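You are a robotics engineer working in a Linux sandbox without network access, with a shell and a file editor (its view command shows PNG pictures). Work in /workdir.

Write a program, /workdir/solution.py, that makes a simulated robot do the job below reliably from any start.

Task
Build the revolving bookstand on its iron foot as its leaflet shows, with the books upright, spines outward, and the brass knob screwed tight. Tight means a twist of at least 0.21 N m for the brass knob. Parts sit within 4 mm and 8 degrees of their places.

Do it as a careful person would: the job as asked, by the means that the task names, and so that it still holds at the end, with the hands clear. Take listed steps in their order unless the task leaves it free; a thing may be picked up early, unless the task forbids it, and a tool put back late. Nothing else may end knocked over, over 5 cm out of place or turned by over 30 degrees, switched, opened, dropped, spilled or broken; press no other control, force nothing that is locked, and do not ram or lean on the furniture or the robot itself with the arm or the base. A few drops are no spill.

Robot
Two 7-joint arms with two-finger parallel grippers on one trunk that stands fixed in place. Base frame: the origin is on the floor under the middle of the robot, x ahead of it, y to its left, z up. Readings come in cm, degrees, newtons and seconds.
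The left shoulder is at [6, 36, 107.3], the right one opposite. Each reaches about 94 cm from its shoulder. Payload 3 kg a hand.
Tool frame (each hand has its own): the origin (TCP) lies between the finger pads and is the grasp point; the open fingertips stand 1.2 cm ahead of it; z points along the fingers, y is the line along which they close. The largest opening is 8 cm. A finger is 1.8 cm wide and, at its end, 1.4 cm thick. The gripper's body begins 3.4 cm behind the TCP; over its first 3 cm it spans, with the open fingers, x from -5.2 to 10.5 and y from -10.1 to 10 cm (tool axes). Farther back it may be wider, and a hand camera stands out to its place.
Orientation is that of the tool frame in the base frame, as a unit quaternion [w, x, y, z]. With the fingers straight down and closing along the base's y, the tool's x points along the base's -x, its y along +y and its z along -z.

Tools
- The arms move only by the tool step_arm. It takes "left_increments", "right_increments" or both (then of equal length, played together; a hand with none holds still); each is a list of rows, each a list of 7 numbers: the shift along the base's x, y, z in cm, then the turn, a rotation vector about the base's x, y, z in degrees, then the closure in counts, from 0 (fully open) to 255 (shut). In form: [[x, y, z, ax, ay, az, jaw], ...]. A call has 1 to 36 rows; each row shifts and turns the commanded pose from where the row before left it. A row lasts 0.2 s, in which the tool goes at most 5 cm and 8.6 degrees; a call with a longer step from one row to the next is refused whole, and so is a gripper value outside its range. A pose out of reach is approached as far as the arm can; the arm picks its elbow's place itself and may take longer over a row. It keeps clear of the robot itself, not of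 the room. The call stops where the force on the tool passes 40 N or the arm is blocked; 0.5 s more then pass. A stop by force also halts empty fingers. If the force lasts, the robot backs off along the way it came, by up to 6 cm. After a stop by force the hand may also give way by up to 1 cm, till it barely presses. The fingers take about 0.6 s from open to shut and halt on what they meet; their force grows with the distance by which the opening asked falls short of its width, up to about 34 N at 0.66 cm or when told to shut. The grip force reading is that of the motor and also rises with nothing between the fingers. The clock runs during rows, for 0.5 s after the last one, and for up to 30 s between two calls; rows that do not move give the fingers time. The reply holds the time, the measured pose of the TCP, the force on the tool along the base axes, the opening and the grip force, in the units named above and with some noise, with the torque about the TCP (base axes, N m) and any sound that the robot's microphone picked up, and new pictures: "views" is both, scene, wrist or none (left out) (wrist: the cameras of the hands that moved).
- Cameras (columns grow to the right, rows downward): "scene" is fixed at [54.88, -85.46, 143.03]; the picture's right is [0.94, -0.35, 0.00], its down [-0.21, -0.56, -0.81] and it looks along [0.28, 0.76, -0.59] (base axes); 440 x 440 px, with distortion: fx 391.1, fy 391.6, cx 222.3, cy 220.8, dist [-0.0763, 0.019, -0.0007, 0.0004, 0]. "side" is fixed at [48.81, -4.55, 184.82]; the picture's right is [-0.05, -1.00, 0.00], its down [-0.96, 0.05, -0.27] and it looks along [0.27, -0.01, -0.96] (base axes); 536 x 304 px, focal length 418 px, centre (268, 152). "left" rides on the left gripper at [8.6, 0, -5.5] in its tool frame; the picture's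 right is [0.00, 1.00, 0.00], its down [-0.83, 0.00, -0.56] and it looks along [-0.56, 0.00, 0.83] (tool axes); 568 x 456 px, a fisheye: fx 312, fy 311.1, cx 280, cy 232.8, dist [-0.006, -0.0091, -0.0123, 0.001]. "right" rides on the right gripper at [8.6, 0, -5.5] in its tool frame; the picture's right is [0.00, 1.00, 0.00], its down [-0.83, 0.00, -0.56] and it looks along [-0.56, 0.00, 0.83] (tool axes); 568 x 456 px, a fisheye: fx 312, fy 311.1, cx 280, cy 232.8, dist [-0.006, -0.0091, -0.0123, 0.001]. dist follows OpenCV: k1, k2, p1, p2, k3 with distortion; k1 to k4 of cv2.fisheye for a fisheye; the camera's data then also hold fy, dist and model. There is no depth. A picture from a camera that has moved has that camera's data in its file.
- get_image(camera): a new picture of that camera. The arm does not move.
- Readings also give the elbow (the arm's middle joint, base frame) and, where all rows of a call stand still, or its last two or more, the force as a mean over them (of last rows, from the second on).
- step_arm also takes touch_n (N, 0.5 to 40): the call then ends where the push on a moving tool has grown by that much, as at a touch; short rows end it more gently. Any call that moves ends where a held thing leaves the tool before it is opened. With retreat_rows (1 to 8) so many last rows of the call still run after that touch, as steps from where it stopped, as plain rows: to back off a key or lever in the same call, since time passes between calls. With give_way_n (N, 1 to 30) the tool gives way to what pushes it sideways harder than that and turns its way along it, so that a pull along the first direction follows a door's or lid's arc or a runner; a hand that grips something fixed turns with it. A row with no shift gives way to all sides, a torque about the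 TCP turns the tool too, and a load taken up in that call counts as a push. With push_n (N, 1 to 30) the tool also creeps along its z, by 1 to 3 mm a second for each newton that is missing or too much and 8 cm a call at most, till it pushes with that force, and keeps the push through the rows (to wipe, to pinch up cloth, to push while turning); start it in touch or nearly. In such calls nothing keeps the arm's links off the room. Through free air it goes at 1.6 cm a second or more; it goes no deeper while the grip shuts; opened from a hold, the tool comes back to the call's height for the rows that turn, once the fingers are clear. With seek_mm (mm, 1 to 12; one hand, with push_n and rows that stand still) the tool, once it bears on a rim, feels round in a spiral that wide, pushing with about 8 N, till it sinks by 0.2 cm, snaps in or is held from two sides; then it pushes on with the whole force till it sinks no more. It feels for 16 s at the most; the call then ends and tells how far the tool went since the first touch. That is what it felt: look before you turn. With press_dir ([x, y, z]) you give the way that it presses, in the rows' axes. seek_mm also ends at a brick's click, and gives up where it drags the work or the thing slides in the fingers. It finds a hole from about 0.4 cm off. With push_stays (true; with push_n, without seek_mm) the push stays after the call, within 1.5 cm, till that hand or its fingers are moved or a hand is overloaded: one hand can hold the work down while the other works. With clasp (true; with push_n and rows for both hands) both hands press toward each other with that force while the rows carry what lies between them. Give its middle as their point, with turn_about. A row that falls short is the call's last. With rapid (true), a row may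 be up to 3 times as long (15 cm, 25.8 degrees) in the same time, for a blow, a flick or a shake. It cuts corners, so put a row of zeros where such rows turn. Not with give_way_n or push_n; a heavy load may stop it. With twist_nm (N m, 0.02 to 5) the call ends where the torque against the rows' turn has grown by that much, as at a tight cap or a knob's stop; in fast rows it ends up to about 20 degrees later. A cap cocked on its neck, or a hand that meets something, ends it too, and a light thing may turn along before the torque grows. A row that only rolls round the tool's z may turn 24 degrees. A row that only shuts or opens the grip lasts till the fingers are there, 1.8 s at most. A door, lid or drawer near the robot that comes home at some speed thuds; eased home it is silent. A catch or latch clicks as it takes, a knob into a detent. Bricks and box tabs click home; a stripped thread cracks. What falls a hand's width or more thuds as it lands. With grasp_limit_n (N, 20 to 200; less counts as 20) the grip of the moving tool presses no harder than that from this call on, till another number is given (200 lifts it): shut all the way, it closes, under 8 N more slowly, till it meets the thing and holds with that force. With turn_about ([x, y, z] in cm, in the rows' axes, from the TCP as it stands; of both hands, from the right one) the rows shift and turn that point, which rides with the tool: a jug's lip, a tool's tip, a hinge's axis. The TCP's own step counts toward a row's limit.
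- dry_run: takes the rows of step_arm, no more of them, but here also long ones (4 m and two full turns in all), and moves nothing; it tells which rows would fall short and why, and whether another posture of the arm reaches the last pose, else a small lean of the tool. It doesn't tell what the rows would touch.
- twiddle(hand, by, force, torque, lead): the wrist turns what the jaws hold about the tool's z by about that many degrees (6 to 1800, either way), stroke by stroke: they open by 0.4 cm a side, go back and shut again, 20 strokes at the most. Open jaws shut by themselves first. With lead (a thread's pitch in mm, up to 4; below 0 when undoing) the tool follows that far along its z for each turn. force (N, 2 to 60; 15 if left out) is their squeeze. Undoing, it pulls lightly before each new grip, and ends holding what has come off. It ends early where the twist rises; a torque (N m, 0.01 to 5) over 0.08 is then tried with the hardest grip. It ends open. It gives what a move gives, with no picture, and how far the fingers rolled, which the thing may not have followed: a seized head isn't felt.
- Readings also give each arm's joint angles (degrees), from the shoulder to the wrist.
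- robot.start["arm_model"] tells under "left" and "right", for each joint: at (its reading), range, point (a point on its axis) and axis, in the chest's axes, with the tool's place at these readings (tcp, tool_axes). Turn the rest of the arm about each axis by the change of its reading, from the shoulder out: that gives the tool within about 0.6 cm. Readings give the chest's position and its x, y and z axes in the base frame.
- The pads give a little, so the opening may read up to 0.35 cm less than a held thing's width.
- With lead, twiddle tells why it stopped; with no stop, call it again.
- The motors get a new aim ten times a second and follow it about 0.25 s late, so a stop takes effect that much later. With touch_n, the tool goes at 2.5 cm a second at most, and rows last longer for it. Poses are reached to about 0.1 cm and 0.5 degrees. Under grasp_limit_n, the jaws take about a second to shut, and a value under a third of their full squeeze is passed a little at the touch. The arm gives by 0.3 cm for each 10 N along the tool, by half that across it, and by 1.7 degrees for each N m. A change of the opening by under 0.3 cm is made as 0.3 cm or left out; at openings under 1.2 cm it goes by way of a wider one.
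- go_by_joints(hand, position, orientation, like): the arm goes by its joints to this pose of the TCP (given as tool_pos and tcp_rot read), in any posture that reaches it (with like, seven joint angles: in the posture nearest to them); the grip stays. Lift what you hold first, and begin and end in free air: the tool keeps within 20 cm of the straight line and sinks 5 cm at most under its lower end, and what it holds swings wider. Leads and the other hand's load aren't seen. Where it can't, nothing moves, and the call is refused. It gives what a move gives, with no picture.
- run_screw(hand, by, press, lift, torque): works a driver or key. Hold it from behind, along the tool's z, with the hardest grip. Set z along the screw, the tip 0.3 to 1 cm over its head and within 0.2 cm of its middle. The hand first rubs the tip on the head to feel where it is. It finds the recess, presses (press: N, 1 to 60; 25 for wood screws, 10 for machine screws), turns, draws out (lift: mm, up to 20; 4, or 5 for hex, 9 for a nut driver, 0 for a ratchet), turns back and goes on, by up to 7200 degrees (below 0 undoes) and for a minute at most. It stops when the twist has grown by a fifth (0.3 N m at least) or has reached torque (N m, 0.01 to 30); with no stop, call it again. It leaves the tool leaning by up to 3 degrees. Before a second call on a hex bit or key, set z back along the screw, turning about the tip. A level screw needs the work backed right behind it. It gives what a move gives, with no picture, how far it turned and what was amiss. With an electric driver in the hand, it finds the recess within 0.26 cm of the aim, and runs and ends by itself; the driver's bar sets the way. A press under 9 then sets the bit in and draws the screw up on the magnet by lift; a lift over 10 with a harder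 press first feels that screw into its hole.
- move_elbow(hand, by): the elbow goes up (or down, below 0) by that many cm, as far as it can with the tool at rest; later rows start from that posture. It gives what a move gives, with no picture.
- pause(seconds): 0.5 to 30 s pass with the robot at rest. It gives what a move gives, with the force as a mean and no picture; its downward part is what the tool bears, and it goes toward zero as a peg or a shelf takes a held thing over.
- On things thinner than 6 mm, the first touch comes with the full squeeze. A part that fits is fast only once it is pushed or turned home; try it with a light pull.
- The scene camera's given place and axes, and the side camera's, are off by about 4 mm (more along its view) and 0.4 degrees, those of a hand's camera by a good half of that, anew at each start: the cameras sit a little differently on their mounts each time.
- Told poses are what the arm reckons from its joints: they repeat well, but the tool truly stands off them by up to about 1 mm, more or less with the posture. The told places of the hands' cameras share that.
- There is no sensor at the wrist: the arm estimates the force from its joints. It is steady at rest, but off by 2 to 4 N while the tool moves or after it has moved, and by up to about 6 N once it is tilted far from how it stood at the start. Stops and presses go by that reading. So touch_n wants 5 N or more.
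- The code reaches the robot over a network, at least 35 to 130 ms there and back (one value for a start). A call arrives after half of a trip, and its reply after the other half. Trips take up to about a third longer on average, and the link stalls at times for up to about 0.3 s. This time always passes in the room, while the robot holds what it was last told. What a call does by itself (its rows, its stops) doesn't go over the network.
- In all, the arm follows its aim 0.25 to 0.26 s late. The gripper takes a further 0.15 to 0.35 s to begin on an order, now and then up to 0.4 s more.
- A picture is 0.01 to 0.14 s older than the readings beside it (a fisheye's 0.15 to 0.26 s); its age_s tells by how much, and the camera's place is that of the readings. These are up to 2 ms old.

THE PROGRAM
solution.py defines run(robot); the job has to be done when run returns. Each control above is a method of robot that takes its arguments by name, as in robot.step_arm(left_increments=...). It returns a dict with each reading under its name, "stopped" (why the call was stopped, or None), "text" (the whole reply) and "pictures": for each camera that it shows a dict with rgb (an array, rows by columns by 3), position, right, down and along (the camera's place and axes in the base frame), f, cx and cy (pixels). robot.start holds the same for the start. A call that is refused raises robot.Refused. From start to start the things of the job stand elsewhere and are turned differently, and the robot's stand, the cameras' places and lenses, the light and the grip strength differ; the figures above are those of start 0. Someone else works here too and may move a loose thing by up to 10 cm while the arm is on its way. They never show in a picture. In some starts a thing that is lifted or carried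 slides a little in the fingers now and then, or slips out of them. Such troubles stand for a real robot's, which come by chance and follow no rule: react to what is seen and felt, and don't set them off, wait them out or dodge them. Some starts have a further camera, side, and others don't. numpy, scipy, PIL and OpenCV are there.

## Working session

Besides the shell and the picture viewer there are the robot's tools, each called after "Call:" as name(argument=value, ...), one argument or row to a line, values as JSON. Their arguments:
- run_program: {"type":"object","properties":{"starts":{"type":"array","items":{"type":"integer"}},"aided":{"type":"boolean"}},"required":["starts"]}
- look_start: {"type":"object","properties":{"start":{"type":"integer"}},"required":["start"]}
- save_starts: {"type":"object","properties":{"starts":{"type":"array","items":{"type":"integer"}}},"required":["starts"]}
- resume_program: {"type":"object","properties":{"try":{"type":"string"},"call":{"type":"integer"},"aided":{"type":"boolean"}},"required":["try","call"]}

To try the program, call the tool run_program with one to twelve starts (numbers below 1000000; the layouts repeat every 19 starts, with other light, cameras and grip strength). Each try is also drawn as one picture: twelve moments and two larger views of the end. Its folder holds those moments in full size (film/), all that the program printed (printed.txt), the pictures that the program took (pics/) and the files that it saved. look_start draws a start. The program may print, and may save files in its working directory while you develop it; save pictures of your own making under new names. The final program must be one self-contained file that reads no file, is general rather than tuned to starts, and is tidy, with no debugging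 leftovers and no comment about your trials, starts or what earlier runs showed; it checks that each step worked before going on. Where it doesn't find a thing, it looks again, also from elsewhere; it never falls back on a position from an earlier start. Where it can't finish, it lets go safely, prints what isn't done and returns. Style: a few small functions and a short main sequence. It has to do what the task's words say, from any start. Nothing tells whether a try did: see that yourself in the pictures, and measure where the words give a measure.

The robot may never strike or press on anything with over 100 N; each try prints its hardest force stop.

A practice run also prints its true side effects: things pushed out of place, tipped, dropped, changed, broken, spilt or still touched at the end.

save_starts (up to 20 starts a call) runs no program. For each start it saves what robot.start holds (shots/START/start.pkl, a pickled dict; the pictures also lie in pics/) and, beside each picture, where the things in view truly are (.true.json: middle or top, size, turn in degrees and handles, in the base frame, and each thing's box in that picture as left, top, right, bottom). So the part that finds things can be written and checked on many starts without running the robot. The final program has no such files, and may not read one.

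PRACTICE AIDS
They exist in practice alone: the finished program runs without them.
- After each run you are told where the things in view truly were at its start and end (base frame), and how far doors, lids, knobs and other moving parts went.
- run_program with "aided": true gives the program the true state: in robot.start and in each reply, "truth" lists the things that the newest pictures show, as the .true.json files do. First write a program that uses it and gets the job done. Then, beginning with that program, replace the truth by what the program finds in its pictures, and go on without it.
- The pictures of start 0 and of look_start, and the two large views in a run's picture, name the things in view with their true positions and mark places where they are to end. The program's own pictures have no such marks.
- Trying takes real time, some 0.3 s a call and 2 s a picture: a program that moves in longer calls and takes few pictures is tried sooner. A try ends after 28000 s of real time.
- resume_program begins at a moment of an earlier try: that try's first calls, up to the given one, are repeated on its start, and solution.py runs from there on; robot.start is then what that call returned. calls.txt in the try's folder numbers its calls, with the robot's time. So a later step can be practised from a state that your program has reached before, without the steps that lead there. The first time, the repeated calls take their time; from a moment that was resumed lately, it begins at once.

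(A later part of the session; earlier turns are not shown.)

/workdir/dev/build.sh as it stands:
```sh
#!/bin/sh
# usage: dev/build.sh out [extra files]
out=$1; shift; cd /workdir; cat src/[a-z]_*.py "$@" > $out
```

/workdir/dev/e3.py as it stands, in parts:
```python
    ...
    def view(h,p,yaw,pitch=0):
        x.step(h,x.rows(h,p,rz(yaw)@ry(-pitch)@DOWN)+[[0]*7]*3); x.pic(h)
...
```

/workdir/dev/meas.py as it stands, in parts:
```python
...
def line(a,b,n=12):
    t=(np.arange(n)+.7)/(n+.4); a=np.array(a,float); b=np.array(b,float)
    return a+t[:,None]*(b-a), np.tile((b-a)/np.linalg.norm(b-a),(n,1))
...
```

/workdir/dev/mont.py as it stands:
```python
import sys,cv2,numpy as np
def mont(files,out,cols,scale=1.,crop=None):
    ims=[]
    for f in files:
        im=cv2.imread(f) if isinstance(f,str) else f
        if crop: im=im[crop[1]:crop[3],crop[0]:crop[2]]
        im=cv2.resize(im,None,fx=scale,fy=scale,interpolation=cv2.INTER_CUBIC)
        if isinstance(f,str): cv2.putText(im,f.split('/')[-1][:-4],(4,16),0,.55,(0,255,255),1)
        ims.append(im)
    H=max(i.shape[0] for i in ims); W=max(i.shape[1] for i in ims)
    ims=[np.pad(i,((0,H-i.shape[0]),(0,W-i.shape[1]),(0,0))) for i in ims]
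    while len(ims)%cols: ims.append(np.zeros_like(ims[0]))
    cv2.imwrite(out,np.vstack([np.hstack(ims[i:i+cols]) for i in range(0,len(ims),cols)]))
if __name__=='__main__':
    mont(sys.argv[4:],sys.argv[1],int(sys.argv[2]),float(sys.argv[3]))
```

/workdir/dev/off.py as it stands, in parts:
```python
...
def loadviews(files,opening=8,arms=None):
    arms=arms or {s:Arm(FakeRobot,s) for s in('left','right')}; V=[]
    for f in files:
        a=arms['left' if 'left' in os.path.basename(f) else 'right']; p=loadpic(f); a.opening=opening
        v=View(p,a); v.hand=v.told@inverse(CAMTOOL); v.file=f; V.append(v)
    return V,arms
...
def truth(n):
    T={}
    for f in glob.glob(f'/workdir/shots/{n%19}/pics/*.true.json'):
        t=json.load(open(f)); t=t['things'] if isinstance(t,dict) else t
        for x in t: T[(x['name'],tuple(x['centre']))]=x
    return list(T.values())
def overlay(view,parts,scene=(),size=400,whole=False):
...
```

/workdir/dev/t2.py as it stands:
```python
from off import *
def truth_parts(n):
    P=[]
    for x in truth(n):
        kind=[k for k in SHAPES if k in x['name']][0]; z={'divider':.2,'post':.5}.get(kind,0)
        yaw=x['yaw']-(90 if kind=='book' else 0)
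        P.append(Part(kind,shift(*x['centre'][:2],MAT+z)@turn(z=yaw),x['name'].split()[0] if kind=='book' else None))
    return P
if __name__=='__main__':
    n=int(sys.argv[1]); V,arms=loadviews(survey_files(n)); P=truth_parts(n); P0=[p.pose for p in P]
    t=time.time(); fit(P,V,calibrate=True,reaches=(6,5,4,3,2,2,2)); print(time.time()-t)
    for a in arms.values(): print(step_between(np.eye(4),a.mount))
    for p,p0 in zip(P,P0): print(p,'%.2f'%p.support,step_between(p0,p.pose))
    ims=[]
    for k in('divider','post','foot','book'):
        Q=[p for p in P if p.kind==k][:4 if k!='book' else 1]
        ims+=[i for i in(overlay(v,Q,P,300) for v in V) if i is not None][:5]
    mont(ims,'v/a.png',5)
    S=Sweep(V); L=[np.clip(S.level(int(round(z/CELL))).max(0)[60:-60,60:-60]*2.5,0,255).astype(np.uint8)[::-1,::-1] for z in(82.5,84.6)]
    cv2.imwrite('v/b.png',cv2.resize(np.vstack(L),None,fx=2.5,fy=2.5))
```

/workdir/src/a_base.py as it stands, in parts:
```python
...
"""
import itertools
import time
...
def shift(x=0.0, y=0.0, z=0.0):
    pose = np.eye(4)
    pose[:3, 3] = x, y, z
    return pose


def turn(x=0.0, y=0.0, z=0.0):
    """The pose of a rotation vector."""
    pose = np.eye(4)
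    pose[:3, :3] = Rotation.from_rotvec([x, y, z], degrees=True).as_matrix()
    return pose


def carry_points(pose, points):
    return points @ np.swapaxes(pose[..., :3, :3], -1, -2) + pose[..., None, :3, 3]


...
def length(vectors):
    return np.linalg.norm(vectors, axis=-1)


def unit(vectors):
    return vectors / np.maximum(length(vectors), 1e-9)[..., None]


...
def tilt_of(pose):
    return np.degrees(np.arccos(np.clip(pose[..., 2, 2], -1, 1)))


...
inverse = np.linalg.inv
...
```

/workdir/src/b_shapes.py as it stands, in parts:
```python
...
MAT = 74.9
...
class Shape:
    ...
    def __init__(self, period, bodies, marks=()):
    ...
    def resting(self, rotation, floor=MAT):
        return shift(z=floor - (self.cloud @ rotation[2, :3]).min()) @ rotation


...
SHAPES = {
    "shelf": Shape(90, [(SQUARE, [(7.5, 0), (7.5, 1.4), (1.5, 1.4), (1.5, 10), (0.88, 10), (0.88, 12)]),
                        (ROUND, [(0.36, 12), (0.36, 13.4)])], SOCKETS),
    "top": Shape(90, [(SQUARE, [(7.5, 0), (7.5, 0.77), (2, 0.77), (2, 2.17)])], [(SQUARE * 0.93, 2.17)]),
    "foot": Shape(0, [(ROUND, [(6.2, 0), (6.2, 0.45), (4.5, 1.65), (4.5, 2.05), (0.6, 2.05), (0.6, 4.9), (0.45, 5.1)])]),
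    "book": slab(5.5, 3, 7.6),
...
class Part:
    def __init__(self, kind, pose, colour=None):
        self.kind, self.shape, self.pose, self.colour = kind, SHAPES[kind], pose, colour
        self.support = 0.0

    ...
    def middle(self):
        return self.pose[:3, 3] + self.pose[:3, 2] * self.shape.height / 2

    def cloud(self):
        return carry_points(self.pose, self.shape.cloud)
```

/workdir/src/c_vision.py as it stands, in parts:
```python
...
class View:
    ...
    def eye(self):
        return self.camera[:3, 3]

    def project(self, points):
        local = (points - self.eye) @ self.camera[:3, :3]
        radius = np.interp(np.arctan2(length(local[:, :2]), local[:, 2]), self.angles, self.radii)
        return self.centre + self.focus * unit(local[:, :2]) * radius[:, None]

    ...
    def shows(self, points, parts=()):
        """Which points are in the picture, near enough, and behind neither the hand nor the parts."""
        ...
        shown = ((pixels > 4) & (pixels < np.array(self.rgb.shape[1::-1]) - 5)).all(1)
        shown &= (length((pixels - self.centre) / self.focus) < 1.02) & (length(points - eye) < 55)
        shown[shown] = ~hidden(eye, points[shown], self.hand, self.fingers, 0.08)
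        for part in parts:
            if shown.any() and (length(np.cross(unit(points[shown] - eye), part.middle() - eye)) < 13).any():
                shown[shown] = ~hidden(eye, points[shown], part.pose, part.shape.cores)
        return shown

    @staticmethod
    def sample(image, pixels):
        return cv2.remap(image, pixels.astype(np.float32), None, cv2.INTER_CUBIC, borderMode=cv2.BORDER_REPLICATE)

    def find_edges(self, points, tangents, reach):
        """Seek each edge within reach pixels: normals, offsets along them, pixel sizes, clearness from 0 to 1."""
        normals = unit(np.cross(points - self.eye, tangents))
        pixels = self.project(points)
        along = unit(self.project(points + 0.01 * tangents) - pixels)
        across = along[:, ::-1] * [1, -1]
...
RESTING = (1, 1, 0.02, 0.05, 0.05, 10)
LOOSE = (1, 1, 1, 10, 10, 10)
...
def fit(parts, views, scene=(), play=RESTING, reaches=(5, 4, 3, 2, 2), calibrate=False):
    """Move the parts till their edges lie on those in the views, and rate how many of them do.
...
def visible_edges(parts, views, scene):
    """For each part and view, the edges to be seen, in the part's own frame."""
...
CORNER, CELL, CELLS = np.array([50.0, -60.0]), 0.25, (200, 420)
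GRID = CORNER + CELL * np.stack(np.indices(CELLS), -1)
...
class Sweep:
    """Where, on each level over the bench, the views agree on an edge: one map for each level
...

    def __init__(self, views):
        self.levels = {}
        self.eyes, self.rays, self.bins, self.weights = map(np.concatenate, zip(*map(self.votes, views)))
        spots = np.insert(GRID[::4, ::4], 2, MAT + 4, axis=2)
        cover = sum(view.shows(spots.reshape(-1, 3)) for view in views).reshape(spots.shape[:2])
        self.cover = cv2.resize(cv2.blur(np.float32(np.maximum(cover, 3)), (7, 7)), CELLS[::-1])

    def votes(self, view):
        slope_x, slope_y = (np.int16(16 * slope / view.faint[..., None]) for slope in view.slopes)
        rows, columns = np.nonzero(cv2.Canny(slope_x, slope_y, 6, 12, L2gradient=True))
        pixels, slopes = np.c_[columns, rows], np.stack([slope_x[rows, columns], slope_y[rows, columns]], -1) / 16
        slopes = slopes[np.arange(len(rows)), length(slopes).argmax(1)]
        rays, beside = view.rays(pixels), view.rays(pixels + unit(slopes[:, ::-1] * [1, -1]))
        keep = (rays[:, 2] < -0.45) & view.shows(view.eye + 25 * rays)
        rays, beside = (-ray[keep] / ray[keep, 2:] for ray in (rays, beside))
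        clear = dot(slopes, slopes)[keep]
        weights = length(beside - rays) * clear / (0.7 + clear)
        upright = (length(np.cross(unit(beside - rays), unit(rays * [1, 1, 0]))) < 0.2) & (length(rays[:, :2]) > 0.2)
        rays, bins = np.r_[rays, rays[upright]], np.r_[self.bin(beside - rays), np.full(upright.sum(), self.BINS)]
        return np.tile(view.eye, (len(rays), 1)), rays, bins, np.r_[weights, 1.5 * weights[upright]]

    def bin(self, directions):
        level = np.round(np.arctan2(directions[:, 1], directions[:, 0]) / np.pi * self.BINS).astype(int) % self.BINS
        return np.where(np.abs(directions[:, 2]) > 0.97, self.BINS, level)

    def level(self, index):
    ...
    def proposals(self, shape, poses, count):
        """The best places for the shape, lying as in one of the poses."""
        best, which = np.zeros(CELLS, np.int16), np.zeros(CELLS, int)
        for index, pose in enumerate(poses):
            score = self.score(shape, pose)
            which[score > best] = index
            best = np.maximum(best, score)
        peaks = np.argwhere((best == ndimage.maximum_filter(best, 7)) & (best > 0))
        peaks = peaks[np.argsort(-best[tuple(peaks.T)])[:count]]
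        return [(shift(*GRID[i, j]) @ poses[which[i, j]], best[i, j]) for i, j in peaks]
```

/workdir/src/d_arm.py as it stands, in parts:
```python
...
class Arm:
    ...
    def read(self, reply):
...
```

Call:
run_program(
  starts=[57,59,62,64,68,70,73,74],
)

```text
start 57: the program ran to its end; ended at 44 s after 27 calls; force stops 0; side effects: none; picture: runs/022_start57/film.png
truly, at the start (base frame, cm): iron foot middle [74.1, -4.2, 77.4], turned -142.0 degrees; turning shelf middle [81.0, 15.0, 81.6], turned -88.0 degrees; divider panel middle [73.5, 29.5, 79.8], turned -90.0 degrees; divider panel middle [77.8, 29.5, 79.8], turned -90.0 degrees; divider panel middle [82.1, 29.5, 79.8], turned -90.0 degrees; divider panel middle [86.4, 29.5, 79.8], turned -90.0 degrees; corner post middle [73.5, -42.0, 80.1], turned -90.0 degrees; corner post middle [77.8, -42.0, 80.1], turned -90.0 degrees; corner post middle [82.1, -42.0, 80.1], turned -90.0 degrees; corner post middle [86.4, -42.0, 80.1], turned -90.0 degrees; red miniature book middle [60.0, 12.1, 78.7], turned 31.0 degrees; red miniature book middle [60.6, -32.8, 78.7], turned -90.0 degrees; blue miniature book middle [72.4, -23.7, 78.7], turned 62.0 degrees; blue miniature book middle [69.0, 25.9, 78.7], turned -13.0 degrees; yellow miniature book middle [57.6, -6.2, 78.7], turned 137.0 degrees; yellow miniature book middle [70.3, -32.3, 78.7], turned -177.0 degrees
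truly, at the end (base frame, cm): iron foot middle [74.1, -4.2, 77.4], turned -142.0 degrees; turning shelf middle [81.0, 15.0, 81.6], turned -88.0 degrees; divider panel middle [73.5, 29.5, 79.8], turned -90.0 degrees; divider panel middle [77.8, 29.5, 79.8], turned -90.0 degrees; divider panel middle [82.1, 29.5, 79.8], turned -90.0 degrees; divider panel middle [86.4, 29.5, 79.8], turned -90.0 degrees; corner post middle [73.5, -42.0, 80.1], turned -90.0 degrees; corner post middle [77.8, -42.0, 80.1], turned -90.0 degrees; corner post middle [82.1, -42.0, 80.1], turned -90.0 degrees; corner post middle [86.4, -42.0, 80.1], turned -90.0 degrees; red miniature book middle [60.0, 12.1, 78.7], turned 31.0 degrees; red miniature book middle [60.6, -32.8, 78.7], turned -90.0 degrees; blue miniature book middle [72.4, -23.7, 78.7], turned 62.0 degrees; blue miniature book middle [69.0, 25.9, 78.7], turned -13.0 degrees; yellow miniature book middle [57.6, -6.2, 78.7], turned 137.0 degrees; yellow miniature book middle [70.3, -32.3, 78.7], turned -177.0 degrees

start 59: the program ran to its end; ended at 45 s after 27 calls; force stops 0; side effects: none; picture: runs/022_start59/film.png
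truly, at the start (base frame, cm): iron foot middle [73.9, -15.4, 77.4], turned -73.0 degrees; turning shelf middle [81.5, 4.8, 81.6], turned 5.0 degrees; divider panel middle [74.7, 23.6, 79.8], turned -91.0 degrees; divider panel middle [79.0, 23.5, 79.8], turned -91.0 degrees; divider panel middle [83.3, 23.5, 79.8], turned -91.0 degrees; divider panel middle [87.6, 23.5, 79.8], turned -91.0 degrees; corner post middle [74.0, -47.9, 80.1], turned -91.0 degrees; corner post middle [78.3, -47.9, 80.1], turned -91.0 degrees; corner post middle [82.6, -48.0, 80.1], turned -91.0 degrees; corner post middle [86.9, -48.0, 80.1], turned -91.0 degrees; red miniature book middle [65.0, 5.1, 78.7], turned -97.0 degrees; red miniature book middle [64.1, -38.3, 78.7], turned -91.0 degrees; blue miniature book middle [64.2, -26.3, 78.7], turned -91.0 degrees; blue miniature book middle [63.6, -1.4, 78.7], turned 23.0 degrees; yellow miniature book middle [90.3, -14.4, 78.7], turned -13.0 degrees; yellow miniature book middle [61.2, -47.5, 78.7], turned 1.0 degrees
truly, at the end (base frame, cm): iron foot middle [73.9, -15.4, 77.4], turned -73.0 degrees; turning shelf middle [81.5, 4.8, 81.6], turned 5.0 degrees; divider panel middle [74.7, 23.6, 79.8], turned -91.0 degrees; divider panel middle [79.0, 23.5, 79.8], turned -91.0 degrees; divider panel middle [83.3, 23.5, 79.8], turned -91.0 degrees; divider panel middle [87.6, 23.5, 79.8], turned -91.0 degrees; corner post middle [74.0, -47.9, 80.1], turned -91.0 degrees; corner post middle [78.3, -47.9, 80.1], turned -91.0 degrees; corner post middle [82.6, -48.0, 80.1], turned -91.0 degrees; corner post middle [86.9, -48.0, 80.1], turned -91.0 degrees; red miniature book middle [65.0, 5.1, 78.7], turned -97.0 degrees; red miniature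 book middle [64.1, -38.3, 78.7], turned -91.0 degrees; blue miniature book middle [64.2, -26.3, 78.7], turned -91.0 degrees; blue miniature book middle [63.6, -1.4, 78.7], turned 23.0 degrees; yellow miniature book middle [90.3, -14.4, 78.7], turned -13.0 degrees; yellow miniature book middle [61.2, -47.5, 78.7], turned 1.0 degrees

start 62: the program ran to its end; ended at 44 s after 27 calls; force stops 0; side effects: none; picture: runs/022_start62/film.png
truly, at the start (base frame, cm): iron foot middle [81.6, -3.9, 77.4], turned -172.0 degrees; turning shelf middle [81.5, 13.8, 81.6], turned -88.0 degrees; divider panel middle [74.0, 28.4, 79.8], turned -90.0 degrees; divider panel middle [78.3, 28.4, 79.8], turned -90.0 degrees; divider panel middle [82.6, 28.3, 79.8], turned -90.0 degrees; divider panel middle [86.9, 28.3, 79.8], turned -90.0 degrees; corner post middle [73.7, -43.1, 80.1], turned -90.0 degrees; corner post middle [78.0, -43.1, 80.1], turned -90.0 degrees; corner post middle [82.3, -43.2, 80.1], turned -90.0 degrees; corner post middle [86.6, -43.2, 80.1], turned -90.0 degrees; red miniature book middle [64.0, 8.2, 78.7], turned 99.0 degrees; red miniature book middle [63.7, -33.6, 78.7], turned -90.0 degrees; blue miniature book middle [63.8, -21.6, 78.7], turned -90.0 degrees; blue miniature book middle [60.3, 0.9, 78.7], turned 89.0 degrees; yellow miniature book middle [65.7, -6.3, 78.7], turned -69.0 degrees; yellow miniature book middle [60.3, -39.4, 78.7], turned -116.0 degrees
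truly, at the end (base frame, cm): iron foot middle [81.6, -3.9, 77.4], turned -172.0 degrees; turning shelf middle [81.5, 13.8, 81.6], turned -88.0 degrees; divider panel middle [74.0, 28.4, 79.8], turned -90.0 degrees; divider panel middle [78.3, 28.4, 79.8], turned -90.0 degrees; divider panel middle [82.6, 28.3, 79.8], turned -90.0 degrees; divider panel middle [86.9, 28.3, 79.8], turned -90.0 degrees; corner post middle [73.7, -43.1, 80.1], turned -90.0 degrees; corner post middle [78.0, -43.1, 80.1], turned -90.0 degrees; corner post middle [82.3, -43.2, 80.1], turned -90.0 degrees; corner post middle [86.6, -43.2, 80.1], turned -90.0 degrees; red miniature book middle [64.0, 8.2, 78.7], turned 99.0 degrees; red miniature book middle [63.7, -33.6, 78.7], turned -90.0 degrees; blue miniature book middle [63.8, -21.6, 78.7], turned -90.0 degrees; blue miniature book middle [60.3, 0.9, 78.7], turned 89.0 degrees; yellow miniature book middle [65.7, -6.3, 78.7], turned -69.0 degrees; yellow miniature book middle [60.3, -39.4, 78.7], turned -116.0 degrees

start 64: the program ran to its end; ended at 43 s after 27 calls; force stops 0; side effects: none; picture: runs/022_start64/film.png
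truly, at the start (base frame, cm): iron foot middle [85.6, -7.8, 77.4], turned -5.0 degrees; turning shelf middle [84.3, 9.2, 81.6], turned 87.0 degrees; divider panel middle [73.5, 29.5, 79.8], turned -90.0 degrees; divider panel middle [77.8, 29.5, 79.8], turned -90.0 degrees; divider panel middle [82.1, 29.5, 79.8], turned -90.0 degrees; divider panel middle [86.4, 29.5, 79.8], turned -90.0 degrees; corner post middle [73.5, -42.0, 80.1], turned -90.0 degrees; corner post middle [77.8, -42.0, 80.1], turned -90.0 degrees; corner post middle [82.1, -42.0, 80.1], turned -90.0 degrees; corner post middle [86.4, -42.0, 80.1], turned -90.0 degrees; red miniature book middle [61.9, -8.8, 78.7], turned 39.0 degrees; red miniature book middle [60.0, -32.2, 78.7], turned 79.0 degrees; blue miniature book middle [71.5, -20.5, 78.7], turned 6.0 degrees; blue miniature book middle [66.4, 2.6, 78.7], turned -98.0 degrees; yellow miniature book middle [60.8, 10.0, 78.7], turned 136.0 degrees; yellow miniature book middle [80.3, -19.3, 78.7], turned 161.0 degrees
truly, at the end (base frame, cm): iron foot middle [85.6, -7.8, 77.4], turned -5.0 degrees; turning shelf middle [84.3, 9.2, 81.6], turned 87.0 degrees; divider panel middle [73.5, 29.5, 79.8], turned -90.0 degrees; divider panel middle [77.8, 29.5, 79.8], turned -90.0 degrees; divider panel middle [82.1, 29.5, 79.8], turned -90.0 degrees; divider panel middle [86.4, 29.5, 79.8], turned -90.0 degrees; corner post middle [73.5, -42.0, 80.1], turned -90.0 degrees; corner post middle [77.8, -42.0, 80.1], turned -90.0 degrees; corner post middle [82.1, -42.0, 80.1], turned -90.0 degrees; corner post middle [86.4, -42.0, 80.1], turned -90.0 degrees; red miniature book middle [61.9, -8.8, 78.7], turned 39.0 degrees; red miniature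 book middle [60.0, -32.2, 78.7], turned 79.0 degrees; blue miniature book middle [71.5, -20.5, 78.7], turned 6.0 degrees; blue miniature book middle [66.4, 2.6, 78.7], turned -98.0 degrees; yellow miniature book middle [60.8, 10.0, 78.7], turned 136.0 degrees; yellow miniature book middle [80.3, -19.3, 78.7], turned 161.0 degrees

start 68: the program ran to its end; ended at 44 s after 27 calls; force stops 0; side effects: none; picture: runs/022_start68/film.png
truly, at the start (base frame, cm): iron foot middle [84.0, -2.8, 77.4], turned -119.0 degrees; turning shelf middle [81.4, 19.3, 81.6], turned -89.0 degrees; divider panel middle [74.0, 33.9, 79.8], turned -91.0 degrees; divider panel middle [78.3, 33.9, 79.8], turned -91.0 degrees; divider panel middle [82.6, 33.8, 79.8], turned -91.0 degrees; divider panel middle [86.9, 33.8, 79.8], turned -91.0 degrees; corner post middle [73.3, -37.6, 80.1], turned -91.0 degrees; corner post middle [77.6, -37.6, 80.1], turned -91.0 degrees; corner post middle [81.9, -37.7, 80.1], turned -91.0 degrees; corner post middle [86.2, -37.7, 80.1], turned -91.0 degrees; red miniature book middle [59.4, 14.7, 78.7], turned -59.0 degrees; red miniature book middle [63.4, -28.0, 78.7], turned -91.0 degrees; blue miniature book middle [63.5, -16.0, 78.7], turned -91.0 degrees; blue miniature book middle [62.4, 25.7, 78.7], turned 5.0 degrees; yellow miniature book middle [70.8, -2.7, 78.7], turned 178.0 degrees; yellow miniature book middle [66.1, -36.0, 78.7], turned -4.0 degrees
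truly, at the end (base frame, cm): iron foot middle [84.0, -2.8, 77.4], turned -119.0 degrees; turning shelf middle [81.4, 19.3, 81.6], turned -89.0 degrees; divider panel middle [74.0, 33.9, 79.8], turned -91.0 degrees; divider panel middle [78.3, 33.9, 79.8], turned -91.0 degrees; divider panel middle [82.6, 33.8, 79.8], turned -91.0 degrees; divider panel middle [86.9, 33.8, 79.8], turned -91.0 degrees; corner post middle [73.3, -37.6, 80.1], turned -91.0 degrees; corner post middle [77.6, -37.6, 80.1], turned -91.0 degrees; corner post middle [81.9, -37.7, 80.1], turned -91.0 degrees; corner post middle [86.2, -37.7, 80.1], turned -91.0 degrees; red miniature book middle [59.4, 14.7, 78.7], turned -59.0 degrees; red miniature book middle [63.4, -28.0, 78.7], turned -91.0 degrees; blue miniature book middle [63.5, -16.0, 78.7], turned -91.0 degrees; blue miniature book middle [62.4, 25.7, 78.7], turned 5.0 degrees; yellow miniature book middle [70.8, -2.7, 78.7], turned 178.0 degrees; yellow miniature book middle [66.1, -36.0, 78.7], turned -4.0 degrees

start 70: the program ran to its end; ended at 45 s after 27 calls; force stops 0; side effects: none; picture: runs/022_start70/film.png
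truly, at the start (base frame, cm): iron foot middle [82.1, -7.0, 77.4], turned -173.0 degrees; turning shelf middle [79.5, 14.9, 81.6], turned 16.0 degrees; divider panel middle [75.1, 29.5, 79.8], turned -90.0 degrees; divider panel middle [79.4, 29.5, 79.8], turned -90.0 degrees; divider panel middle [83.7, 29.4, 79.8], turned -90.0 degrees; divider panel middle [88.0, 29.4, 79.8], turned -90.0 degrees; corner post middle [75.0, -42.0, 80.1], turned -90.0 degrees; corner post middle [79.3, -42.0, 80.1], turned -90.0 degrees; corner post middle [83.6, -42.1, 80.1], turned -90.0 degrees; corner post middle [87.9, -42.1, 80.1], turned -90.0 degrees; red miniature book middle [65.1, 13.5, 78.7], turned -90.0 degrees; red miniature book middle [65.0, -32.5, 78.7], turned -90.0 degrees; blue miniature book middle [63.3, -20.0, 78.7], turned 75.0 degrees; blue miniature book middle [60.8, 27.6, 78.7], turned 157.0 degrees; yellow miniature book middle [60.3, 1.3, 78.7], turned 46.0 degrees; yellow miniature book middle [65.0, -38.5, 78.7], turned -90.0 degrees
truly, at the end (base frame, cm): iron foot middle [82.1, -7.0, 77.4], turned -173.0 degrees; turning shelf middle [79.5, 14.9, 81.6], turned 16.0 degrees; divider panel middle [75.1, 29.5, 79.8], turned -90.0 degrees; divider panel middle [79.4, 29.5, 79.8], turned -90.0 degrees; divider panel middle [83.7, 29.4, 79.8], turned -90.0 degrees; divider panel middle [88.0, 29.4, 79.8], turned -90.0 degrees; corner post middle [75.0, -42.0, 80.1], turned -90.0 degrees; corner post middle [79.3, -42.0, 80.1], turned -90.0 degrees; corner post middle [83.6, -42.1, 80.1], turned -90.0 degrees; corner post middle [87.9, -42.1, 80.1], turned -90.0 degrees; red miniature book middle [65.1, 13.5, 78.7], turned -90.0 degrees;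 red miniature book middle [65.0, -32.5, 78.7], turned -90.0 degrees; blue miniature book middle [63.3, -20.0, 78.7], turned 75.0 degrees; blue miniature book middle [60.8, 27.6, 78.7], turned 157.0 degrees; yellow miniature book middle [60.3, 1.3, 78.7], turned 46.0 degrees; yellow miniature book middle [65.0, -38.5, 78.7], turned -90.0 degrees

start 73: the program ran to its end; ended at 45 s after 27 calls; force stops 0; side effects: none; picture: runs/022_start73/film.png
truly, at the start (base frame, cm): iron foot middle [83.1, 1.5, 77.4], turned 159.0 degrees; turning shelf middle [81.0, 20.0, 81.6], turned -88.0 degrees; divider panel middle [73.5, 34.5, 79.8], turned -90.0 degrees; divider panel middle [77.8, 34.5, 79.8], turned -90.0 degrees; divider panel middle [82.1, 34.5, 79.8], turned -90.0 degrees; divider panel middle [86.4, 34.5, 79.8], turned -90.0 degrees; corner post middle [73.5, -37.0, 80.1], turned -90.0 degrees; corner post middle [77.8, -37.0, 80.1], turned -90.0 degrees; corner post middle [82.1, -37.0, 80.1], turned -90.0 degrees; corner post middle [86.4, -37.0, 80.1], turned -90.0 degrees; red miniature book middle [66.8, 15.9, 78.7], turned 87.0 degrees; red miniature book middle [66.0, -32.4, 78.7], turned 177.0 degrees; blue miniature book middle [69.1, -22.9, 78.7], turned -87.0 degrees; blue miniature book middle [59.6, 32.3, 78.7], turned 96.0 degrees; yellow miniature book middle [57.6, 12.4, 78.7], turned 179.0 degrees; yellow miniature book middle [73.9, -17.2, 78.7], turned -99.0 degrees
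truly, at the end (base frame, cm): iron foot middle [83.1, 1.5, 77.4], turned 159.0 degrees; turning shelf middle [81.0, 20.0, 81.6], turned -88.0 degrees; divider panel middle [73.5, 34.5, 79.8], turned -90.0 degrees; divider panel middle [77.8, 34.5, 79.8], turned -90.0 degrees; divider panel middle [82.1, 34.5, 79.8], turned -90.0 degrees; divider panel middle [86.4, 34.5, 79.8], turned -90.0 degrees; corner post middle [73.5, -37.0, 80.1], turned -90.0 degrees; corner post middle [77.8, -37.0, 80.1], turned -90.0 degrees; corner post middle [82.1, -37.0, 80.1], turned -90.0 degrees; corner post middle [86.4, -37.0, 80.1], turned -90.0 degrees; red miniature book middle [66.8, 15.9, 78.7], turned 87.0 degrees; red miniature book middle [66.0, -32.4, 78.7], turned 177.0 degrees; blue miniature book middle [69.1, -22.9, 78.7], turned -87.0 degrees; blue miniature book middle [59.6, 32.3, 78.7], turned 96.0 degrees; yellow miniature book middle [57.6, 12.4, 78.7], turned 179.0 degrees; yellow miniature book middle [73.9, -17.2, 78.7], turned -99.0 degrees

start 74: the program ran to its end; ended at 43 s after 27 calls; force stops 0; side effects: none; picture: runs/022_start74/film.png
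truly, at the start (base frame, cm): iron foot middle [78.5, -6.4, 77.4], turned -89.0 degrees; turning shelf middle [81.8, 15.1, 81.6], turned -87.0 degrees; divider panel middle [74.1, 29.5, 79.8], turned -89.0 degrees; divider panel middle [78.4, 29.6, 79.8], turned -89.0 degrees; divider panel middle [82.7, 29.6, 79.8], turned -89.0 degrees; divider panel middle [87.0, 29.7, 79.8], turned -89.0 degrees; corner post middle [74.8, -42.0, 80.1], turned -89.0 degrees; corner post middle [79.1, -41.9, 80.1], turned -89.0 degrees; corner post middle [83.4, -41.9, 80.1], turned -89.0 degrees; corner post middle [87.7, -41.8, 80.1], turned -89.0 degrees; red miniature book middle [64.3, 13.4, 78.7], turned -89.0 degrees; red miniature book middle [64.0, -44.0, 78.7], turned 119.0 degrees; blue miniature book middle [71.3, -19.6, 78.7], turned -56.0 degrees; blue miniature book middle [62.8, 22.6, 78.7], turned 33.0 degrees; yellow miniature book middle [59.6, -4.6, 78.7], turned -10.0 degrees; yellow miniature book middle [83.9, -35.9, 78.7], turned -4.0 degrees
truly, at the end (base frame, cm): iron foot middle [78.5, -6.4, 77.4], turned -89.0 degrees; turning shelf middle [81.8, 15.1, 81.6], turned -87.0 degrees; divider panel middle [74.1, 29.5, 79.8], turned -89.0 degrees; divider panel middle [78.4, 29.6, 79.8], turned -89.0 degrees; divider panel middle [82.7, 29.6, 79.8], turned -89.0 degrees; divider panel middle [87.0, 29.7, 79.8], turned -89.0 degrees; corner post middle [74.8, -42.0, 80.1], turned -89.0 degrees; corner post middle [79.1, -41.9, 80.1], turned -89.0 degrees; corner post middle [83.4, -41.9, 80.1], turned -89.0 degrees; corner post middle [87.7, -41.8, 80.1], turned -89.0 degrees; red miniature book middle [64.3, 13.4, 78.7], turned -89.0 degrees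; red miniature book middle [64.0, -44.0, 78.7], turned 119.0 degrees; blue miniature book middle [71.3, -19.6, 78.7], turned -56.0 degrees; blue miniature book middle [62.8, 22.6, 78.7], turned 33.0 degrees; yellow miniature book middle [59.6, -4.6, 78.7], turned -10.0 degrees; yellow miniature book middle [83.9, -35.9, 78.7], turned -4.0 degrees
```

```bash
cd /workdir; python3 - <<'E'
s=open('src/c_vision.py').read()
s=s.replace('''    def __init__(self, views):
        self.levels = {}
        self.eyes, self.rays, self.bins, self.weights = map(np.concatenate, zip(*map(self.votes, views)))
''','''    def __init__(self, views, known):
        self.levels = {}
        votes = [self.votes(view, known) for view in views]
        self.eyes, self.rays, self.bins, self.weights = map(np.concatenate, zip(*votes))
''')
a=s.index('    def votes(self'); b=s.index('        rays, beside = (-ray')
s=s[:a]+'''    def votes(self, view, known):
        """The view's edge pixels that no known part explains."""
        explained = np.zeros(view.faint.shape, np.uint8)
        for index, _, points, tangents, weights in visible_edges(known, [view], ()):
            ends = [view.project(carry_points(known[index].pose, points + side * weights[:, None] * tangents))
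                    for side in (-0.6, 0.6)]
            cv2.polylines(explained, np.int32(np.round(np.stack(ends, 1))), False, 1, 4)
        pixels, slopes = view.edge_pixels
        rays, beside = view.rays(pixels), view.rays(pixels + unit(slopes[:, ::-1] * [1, -1]))
        keep = (rays[:, 2] < -0.45) & (explained[pixels[:, 1], pixels[:, 0]] == 0)
'''+s[b:]
s=s.replace('''    @staticmethod
    def sample(''','''    @functools.cached_property
    def edge_pixels(self):
        """The pixels on edges, but for the hand's, and the picture's slope at each."""
        slope_x, slope_y = (np.int16(16 * slope / self.faint[..., None]) for slope in self.slopes)
        rows, columns = np.nonzero(cv2.Canny(slope_x, slope_y, 6, 12, L2gradient=True))
        pixels, slopes = np.c_[columns, rows], np.stack([slope_x[rows, columns], slope_y[rows, columns]], -1) / 16
        keep = self.shows(self.eye + 25 * self.rays(pixels))
        return pixels[keep], slopes[np.arange(len(rows)), length(slopes).argmax(1)][keep]

    @staticmethod
    def sample(''')
s=s.replace("return [(shift(*GRID[i, j]) @ poses[which[i, j]], best[i, j]) for i, j in peaks]","return [shift(*GRID[i, j]) @ poses[which[i, j]] for i, j in peaks]")
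open('src/c_vision.py','w').write(s)
s=open('src/a_base.py').read()
s=s.replace("import itertools","import functools\nimport itertools")
open('src/a_base.py','w').write(s)
s=open('src/b_shapes.py').read()
s+='''
    def overlaps(self, other):
        """Whether the two would be inside each other."""
        def inside(one, two):
            points = carry_points(inverse(two.pose) @ one.pose, one.shape.cloud[::3])
            return (np.abs(points[:, None] - two.shape.cores[:, 0]) < two.shape.cores[:, 1] + 0.1).all(2).any(1).mean()
        return length(self.middle() - other.middle()) < 16 and max(inside(self, other), inside(other, self)) > 0.3
'''
open('src/b_shapes.py','w').write(s)
E
cat > dev/t1.py <<'E'
from off import *
def files(s): return [f for f in sorted(glob.glob(f'/workdir/runs/0[12][290]_start{s}/pics/*.png')) if '/000_' not in f]
for n in map(int,sys.argv[1:]):
  V,arms=loadviews(files(n)); T=truth(n); known=[]; t0=time.time(); line=[]
  for kind,cnt,lift,step in(('shelf',1,0,3),('top',1,0,3),('foot',1,0,0),('book',8,0,6),('divider',4,.2,6),('post',4,.5,0),('knob',1,0,0)):
    sh=SHAPES[kind]; S=Sweep(V,known)
    poses=[turn(z=a)@sh.resting(np.eye(4),MAT+lift-d) for a in (np.arange(0,sh.period,step) if step else [0]) for d in((0,.45,.85) if kind=='knob' else (0,))]
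    C=[Part(kind,p) for p in S.proposals(sh,poses,2*cnt+10)]
    for i,q in enumerate(C): fit([q],V,known,LOOSE if kind=='knob' else RESTING); q.rank=i
    C.sort(key=lambda q:-q.support); got=[]
    for q in C:
        if not any(q.overlaps(o) for o in known+got): got.append(q)
        if len(got)>cnt: break
    known+=got[:cnt]
    if kind in('foot','book'): fit(known,V,calibrate=True,reaches=(6,5,4,3,2,2))
    ok=sum(min([np.hypot(*(q.middle()-x['centre'])[:2]) for q in got[:cnt]])<.3 for x in T if kind in x['name'])
    line.append('%s %d/%d r%d %.2f|%.2f'%(kind[:3],ok,sum(kind in x['name'] for x in T),max(q.rank for q in got[:cnt]),min(q.support for q in got[:cnt]),got[-1].support))
  print(n,'%.0fs'%(time.time()-t0),*line,known[-1].pose[:3,3].round(1),'%.0f'%tilt_of(known[-1].pose),flush=True)
E
export OMP_NUM_THREADS=1 OPENBLAS_NUM_THREADS=1; python3 dev/t1.py 57 59 62 64 & python3 dev/t1.py 68 70 73 74; wait
```

```text
57 10s she 1/1 r0 0.36|0.19 top 0/0 r0 0.46|0.26 foo 1/1 r0 0.68|0.14 boo 6/6 r7 0.58|0.29 div 4/4 r3 0.57|0.33 pos 4/4 r4 0.44|0.28 kno 0/0 r0 0.32|0.30 [ 55.4 -27.7  74.5] 3
68 12s she 1/1 r0 0.57|0.22 top 0/0 r0 0.50|0.27 foo 1/1 r0 0.70|0.18 boo 6/6 r7 0.57|0.29 div 4/4 r3 0.61|0.34 pos 3/4 r12 0.30|0.26 kno 0/0 r0 0.63|0.29 [65.  -7.8 74.9] 1
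59 12s she 1/1 r0 0.53|0.23 top 0/0 r0 0.53|0.53 foo 1/1 r0 0.70|0.16 boo 6/6 r8 0.53|0.46 div 4/4 r3 0.54|0.29 pos 4/4 r4 0.44|0.22 kno 0/0 r0 0.59|0.27 [ 58.1 -20.7  74.9] 1
70 12s she 1/1 r0 0.52|0.23 top 0/0 r0 0.54|0.54 foo 1/1 r0 0.70|0.15 boo 6/6 r8 0.55|0.42 div 4/4 r3 0.49|0.28 pos 4/4 r8 0.40|0.28 kno 0/0 r0 0.54|0.29 [ 55.  -23.9  73.9] 0
62 11s she 1/1 r0 0.60|0.26 top 0/0 r0 0.63|0.63 foo 1/1 r0 0.74|0.17 boo 6/6 r7 0.60|0.31 div 4/4 r3 0.53|0.33 pos 4/4 r8 0.46|0.27 kno 0/0 r0 0.59|0.28 [ 55.1 -17.9  74. ] 1
73 12s she 1/1 r0 0.65|0.25 top 0/0 r0 0.62|0.32 foo 1/1 r0 0.72|0.18 boo 6/6 r7 0.59|0.33 div 4/4 r4 0.56|0.34 pos 4/4 r13 0.45|0.32 kno 0/0 r0 0.53|0.25 [ 55.4 -32.   73.9] 0
64 12s she 1/1 r0 0.52|0.24 top 0/0 r0 0.49|0.25 foo 1/1 r0 0.73|0.16 boo 6/6 r7 0.63|0.30 div 4/4 r3 0.54|0.35 pos 4/4 r6 0.50|0.26 kno 0/0 r0 0.59|0.23 [ 57.3 -16.2  74.8] 0
74 13s she 1/1 r0 0.55|0.26 top 0/0 r0 0.61|0.30 foo 1/1 r0 0.67|0.16 boo 6/6 r7 0.57|0.27 div 4/4 r3 0.53|0.29 pos 3/4 r13 0.24|0.23 kno 0/0 r0 0.57|0.21 [ 63.6 -15.   74.9] 1
```

```bash
cd /workdir; cat > dev/t4.py <<'E'
from off import *
from t2 import truth_parts
import off
def files(s): return [f for f in sorted(glob.glob(f'/workdir/runs/0[12][290]_start{s}/pics/*.png')) if '/000_' not in f]
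def score(self,shape,pose,k,n):
        tangents = shape.tangents @ pose[:3, :3].T
        facing = np.maximum(shape.one_face @ pose[2, :3], shape.other_face @ pose[2, :3])
        weights = shape.weights * np.where(shape.sharp, np.clip(0.4 + facing, 0, 1), k * (np.abs(facing) < 0.5))
        picks = np.searchsorted(np.cumsum(weights), (np.arange(n) + 0.5) / n * weights.sum())
        cells = np.round(carry_points(pose, shape.points[picks]) / CELL).astype(int) + [self.BORDER, self.BORDER, 0]
        total = np.zeros(CELLS, np.int16)
        for (x, y, z), direction in zip(cells, self.bin(tangents[picks])):
            total += self.level(z)[direction, x:x + CELLS[0], y:y + CELLS[1]]
        return total
for n in map(int,sys.argv[1:]):
  V,arms=loadviews(files(n)); P=truth_parts(n); fit(P,V,calibrate=True,reaches=(6,5,4,3,2,2))
  S=Sweep(V,[p for p in P if p.kind!='post']); sh=SHAPES['post']; out=[]
  for k,m in((.15,64),(.15,200),(.06,200),(.02,200),(0,64)):
    S.score=lambda a,b: score(S,a,b,k,m)
    pr=np.array(S.proposals(sh,[shift(z=MAT+.5)],200))
    out.append([int(np.argmax(np.r_[length(pr[:,:2,3]-p.pose[:2,3])<.5,True])) for p in P if p.kind=='post'])
  print(n,out,[round(p.support,2) for p in P if p.kind=='post'],flush=True)
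  if n==74:
    Q=[p for p in P if p.kind=='post']; ims=[i for i in(overlay(v,Q,P,300) for v in V) if i is not None][:6]
    mont(ims,'v/a.png',6)
E
export OMP_NUM_THREADS=1 OPENBLAS_NUM_THREADS=1; python3 dev/t4.py 57 59 62 64 & python3 dev/t4.py 68 70 73 74; wait
```

```text
68 [[8, 15, 23, 21], [2, 3, 17, 14], [1, 2, 5, 6], [1, 3, 2, 0], [3, 2, 1, 0]] [np.float64(0.47), np.float64(0.42), np.float64(0.43), np.float64(0.44)]
57 [[5, 6, 0, 4], [1, 2, 0, 3], [1, 2, 0, 3], [3, 2, 0, 1], [3, 0, 1, 2]] [np.float64(0.43), np.float64(0.48), np.float64(0.48), np.float64(0.54)]
70 [[0, 10, 2, 9], [0, 6, 5, 1], [0, 4, 3, 1], [0, 2, 3, 1], [3, 2, 1, 0]] [np.float64(0.39), np.float64(0.42), np.float64(0.42), np.float64(0.48)]
59 [[10, 5, 3, 2], [10, 4, 0, 1], [7, 1, 0, 2], [3, 2, 1, 0], [3, 2, 1, 0]] [np.float64(0.44), np.float64(0.48), np.float64(0.56), np.float64(0.58)]
62 [[5, 4, 2, 200], [3, 2, 0, 4], [3, 1, 0, 2], [2, 3, 0, 1], [2, 3, 0, 1]] [np.float64(0.46), np.float64(0.51), np.float64(0.56), np.float64(0.55)]
73 [[2, 9, 10, 26], [0, 3, 6, 7], [0, 1, 4, 6], [1, 2, 3, 0], [1, 2, 3, 0]] [np.float64(0.55), np.float64(0.48), np.float64(0.48), np.float64(0.53)]
64 [[13, 1, 10, 9], [4, 2, 7, 1], [4, 1, 2, 0], [1, 3, 2, 0], [3, 2, 0, 1]] [np.float64(0.5), np.float64(0.52), np.float64(0.53), np.float64(0.56)]
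74 [[11, 3, 10, 23], [1, 3, 7, 6], [0, 1, 2, 5], [2, 3, 0, 1], [3, 1, 2, 0]] [np.float64(0.47), np.float64(0.46), np.float64(0.51), np.float64(0.55)]
```

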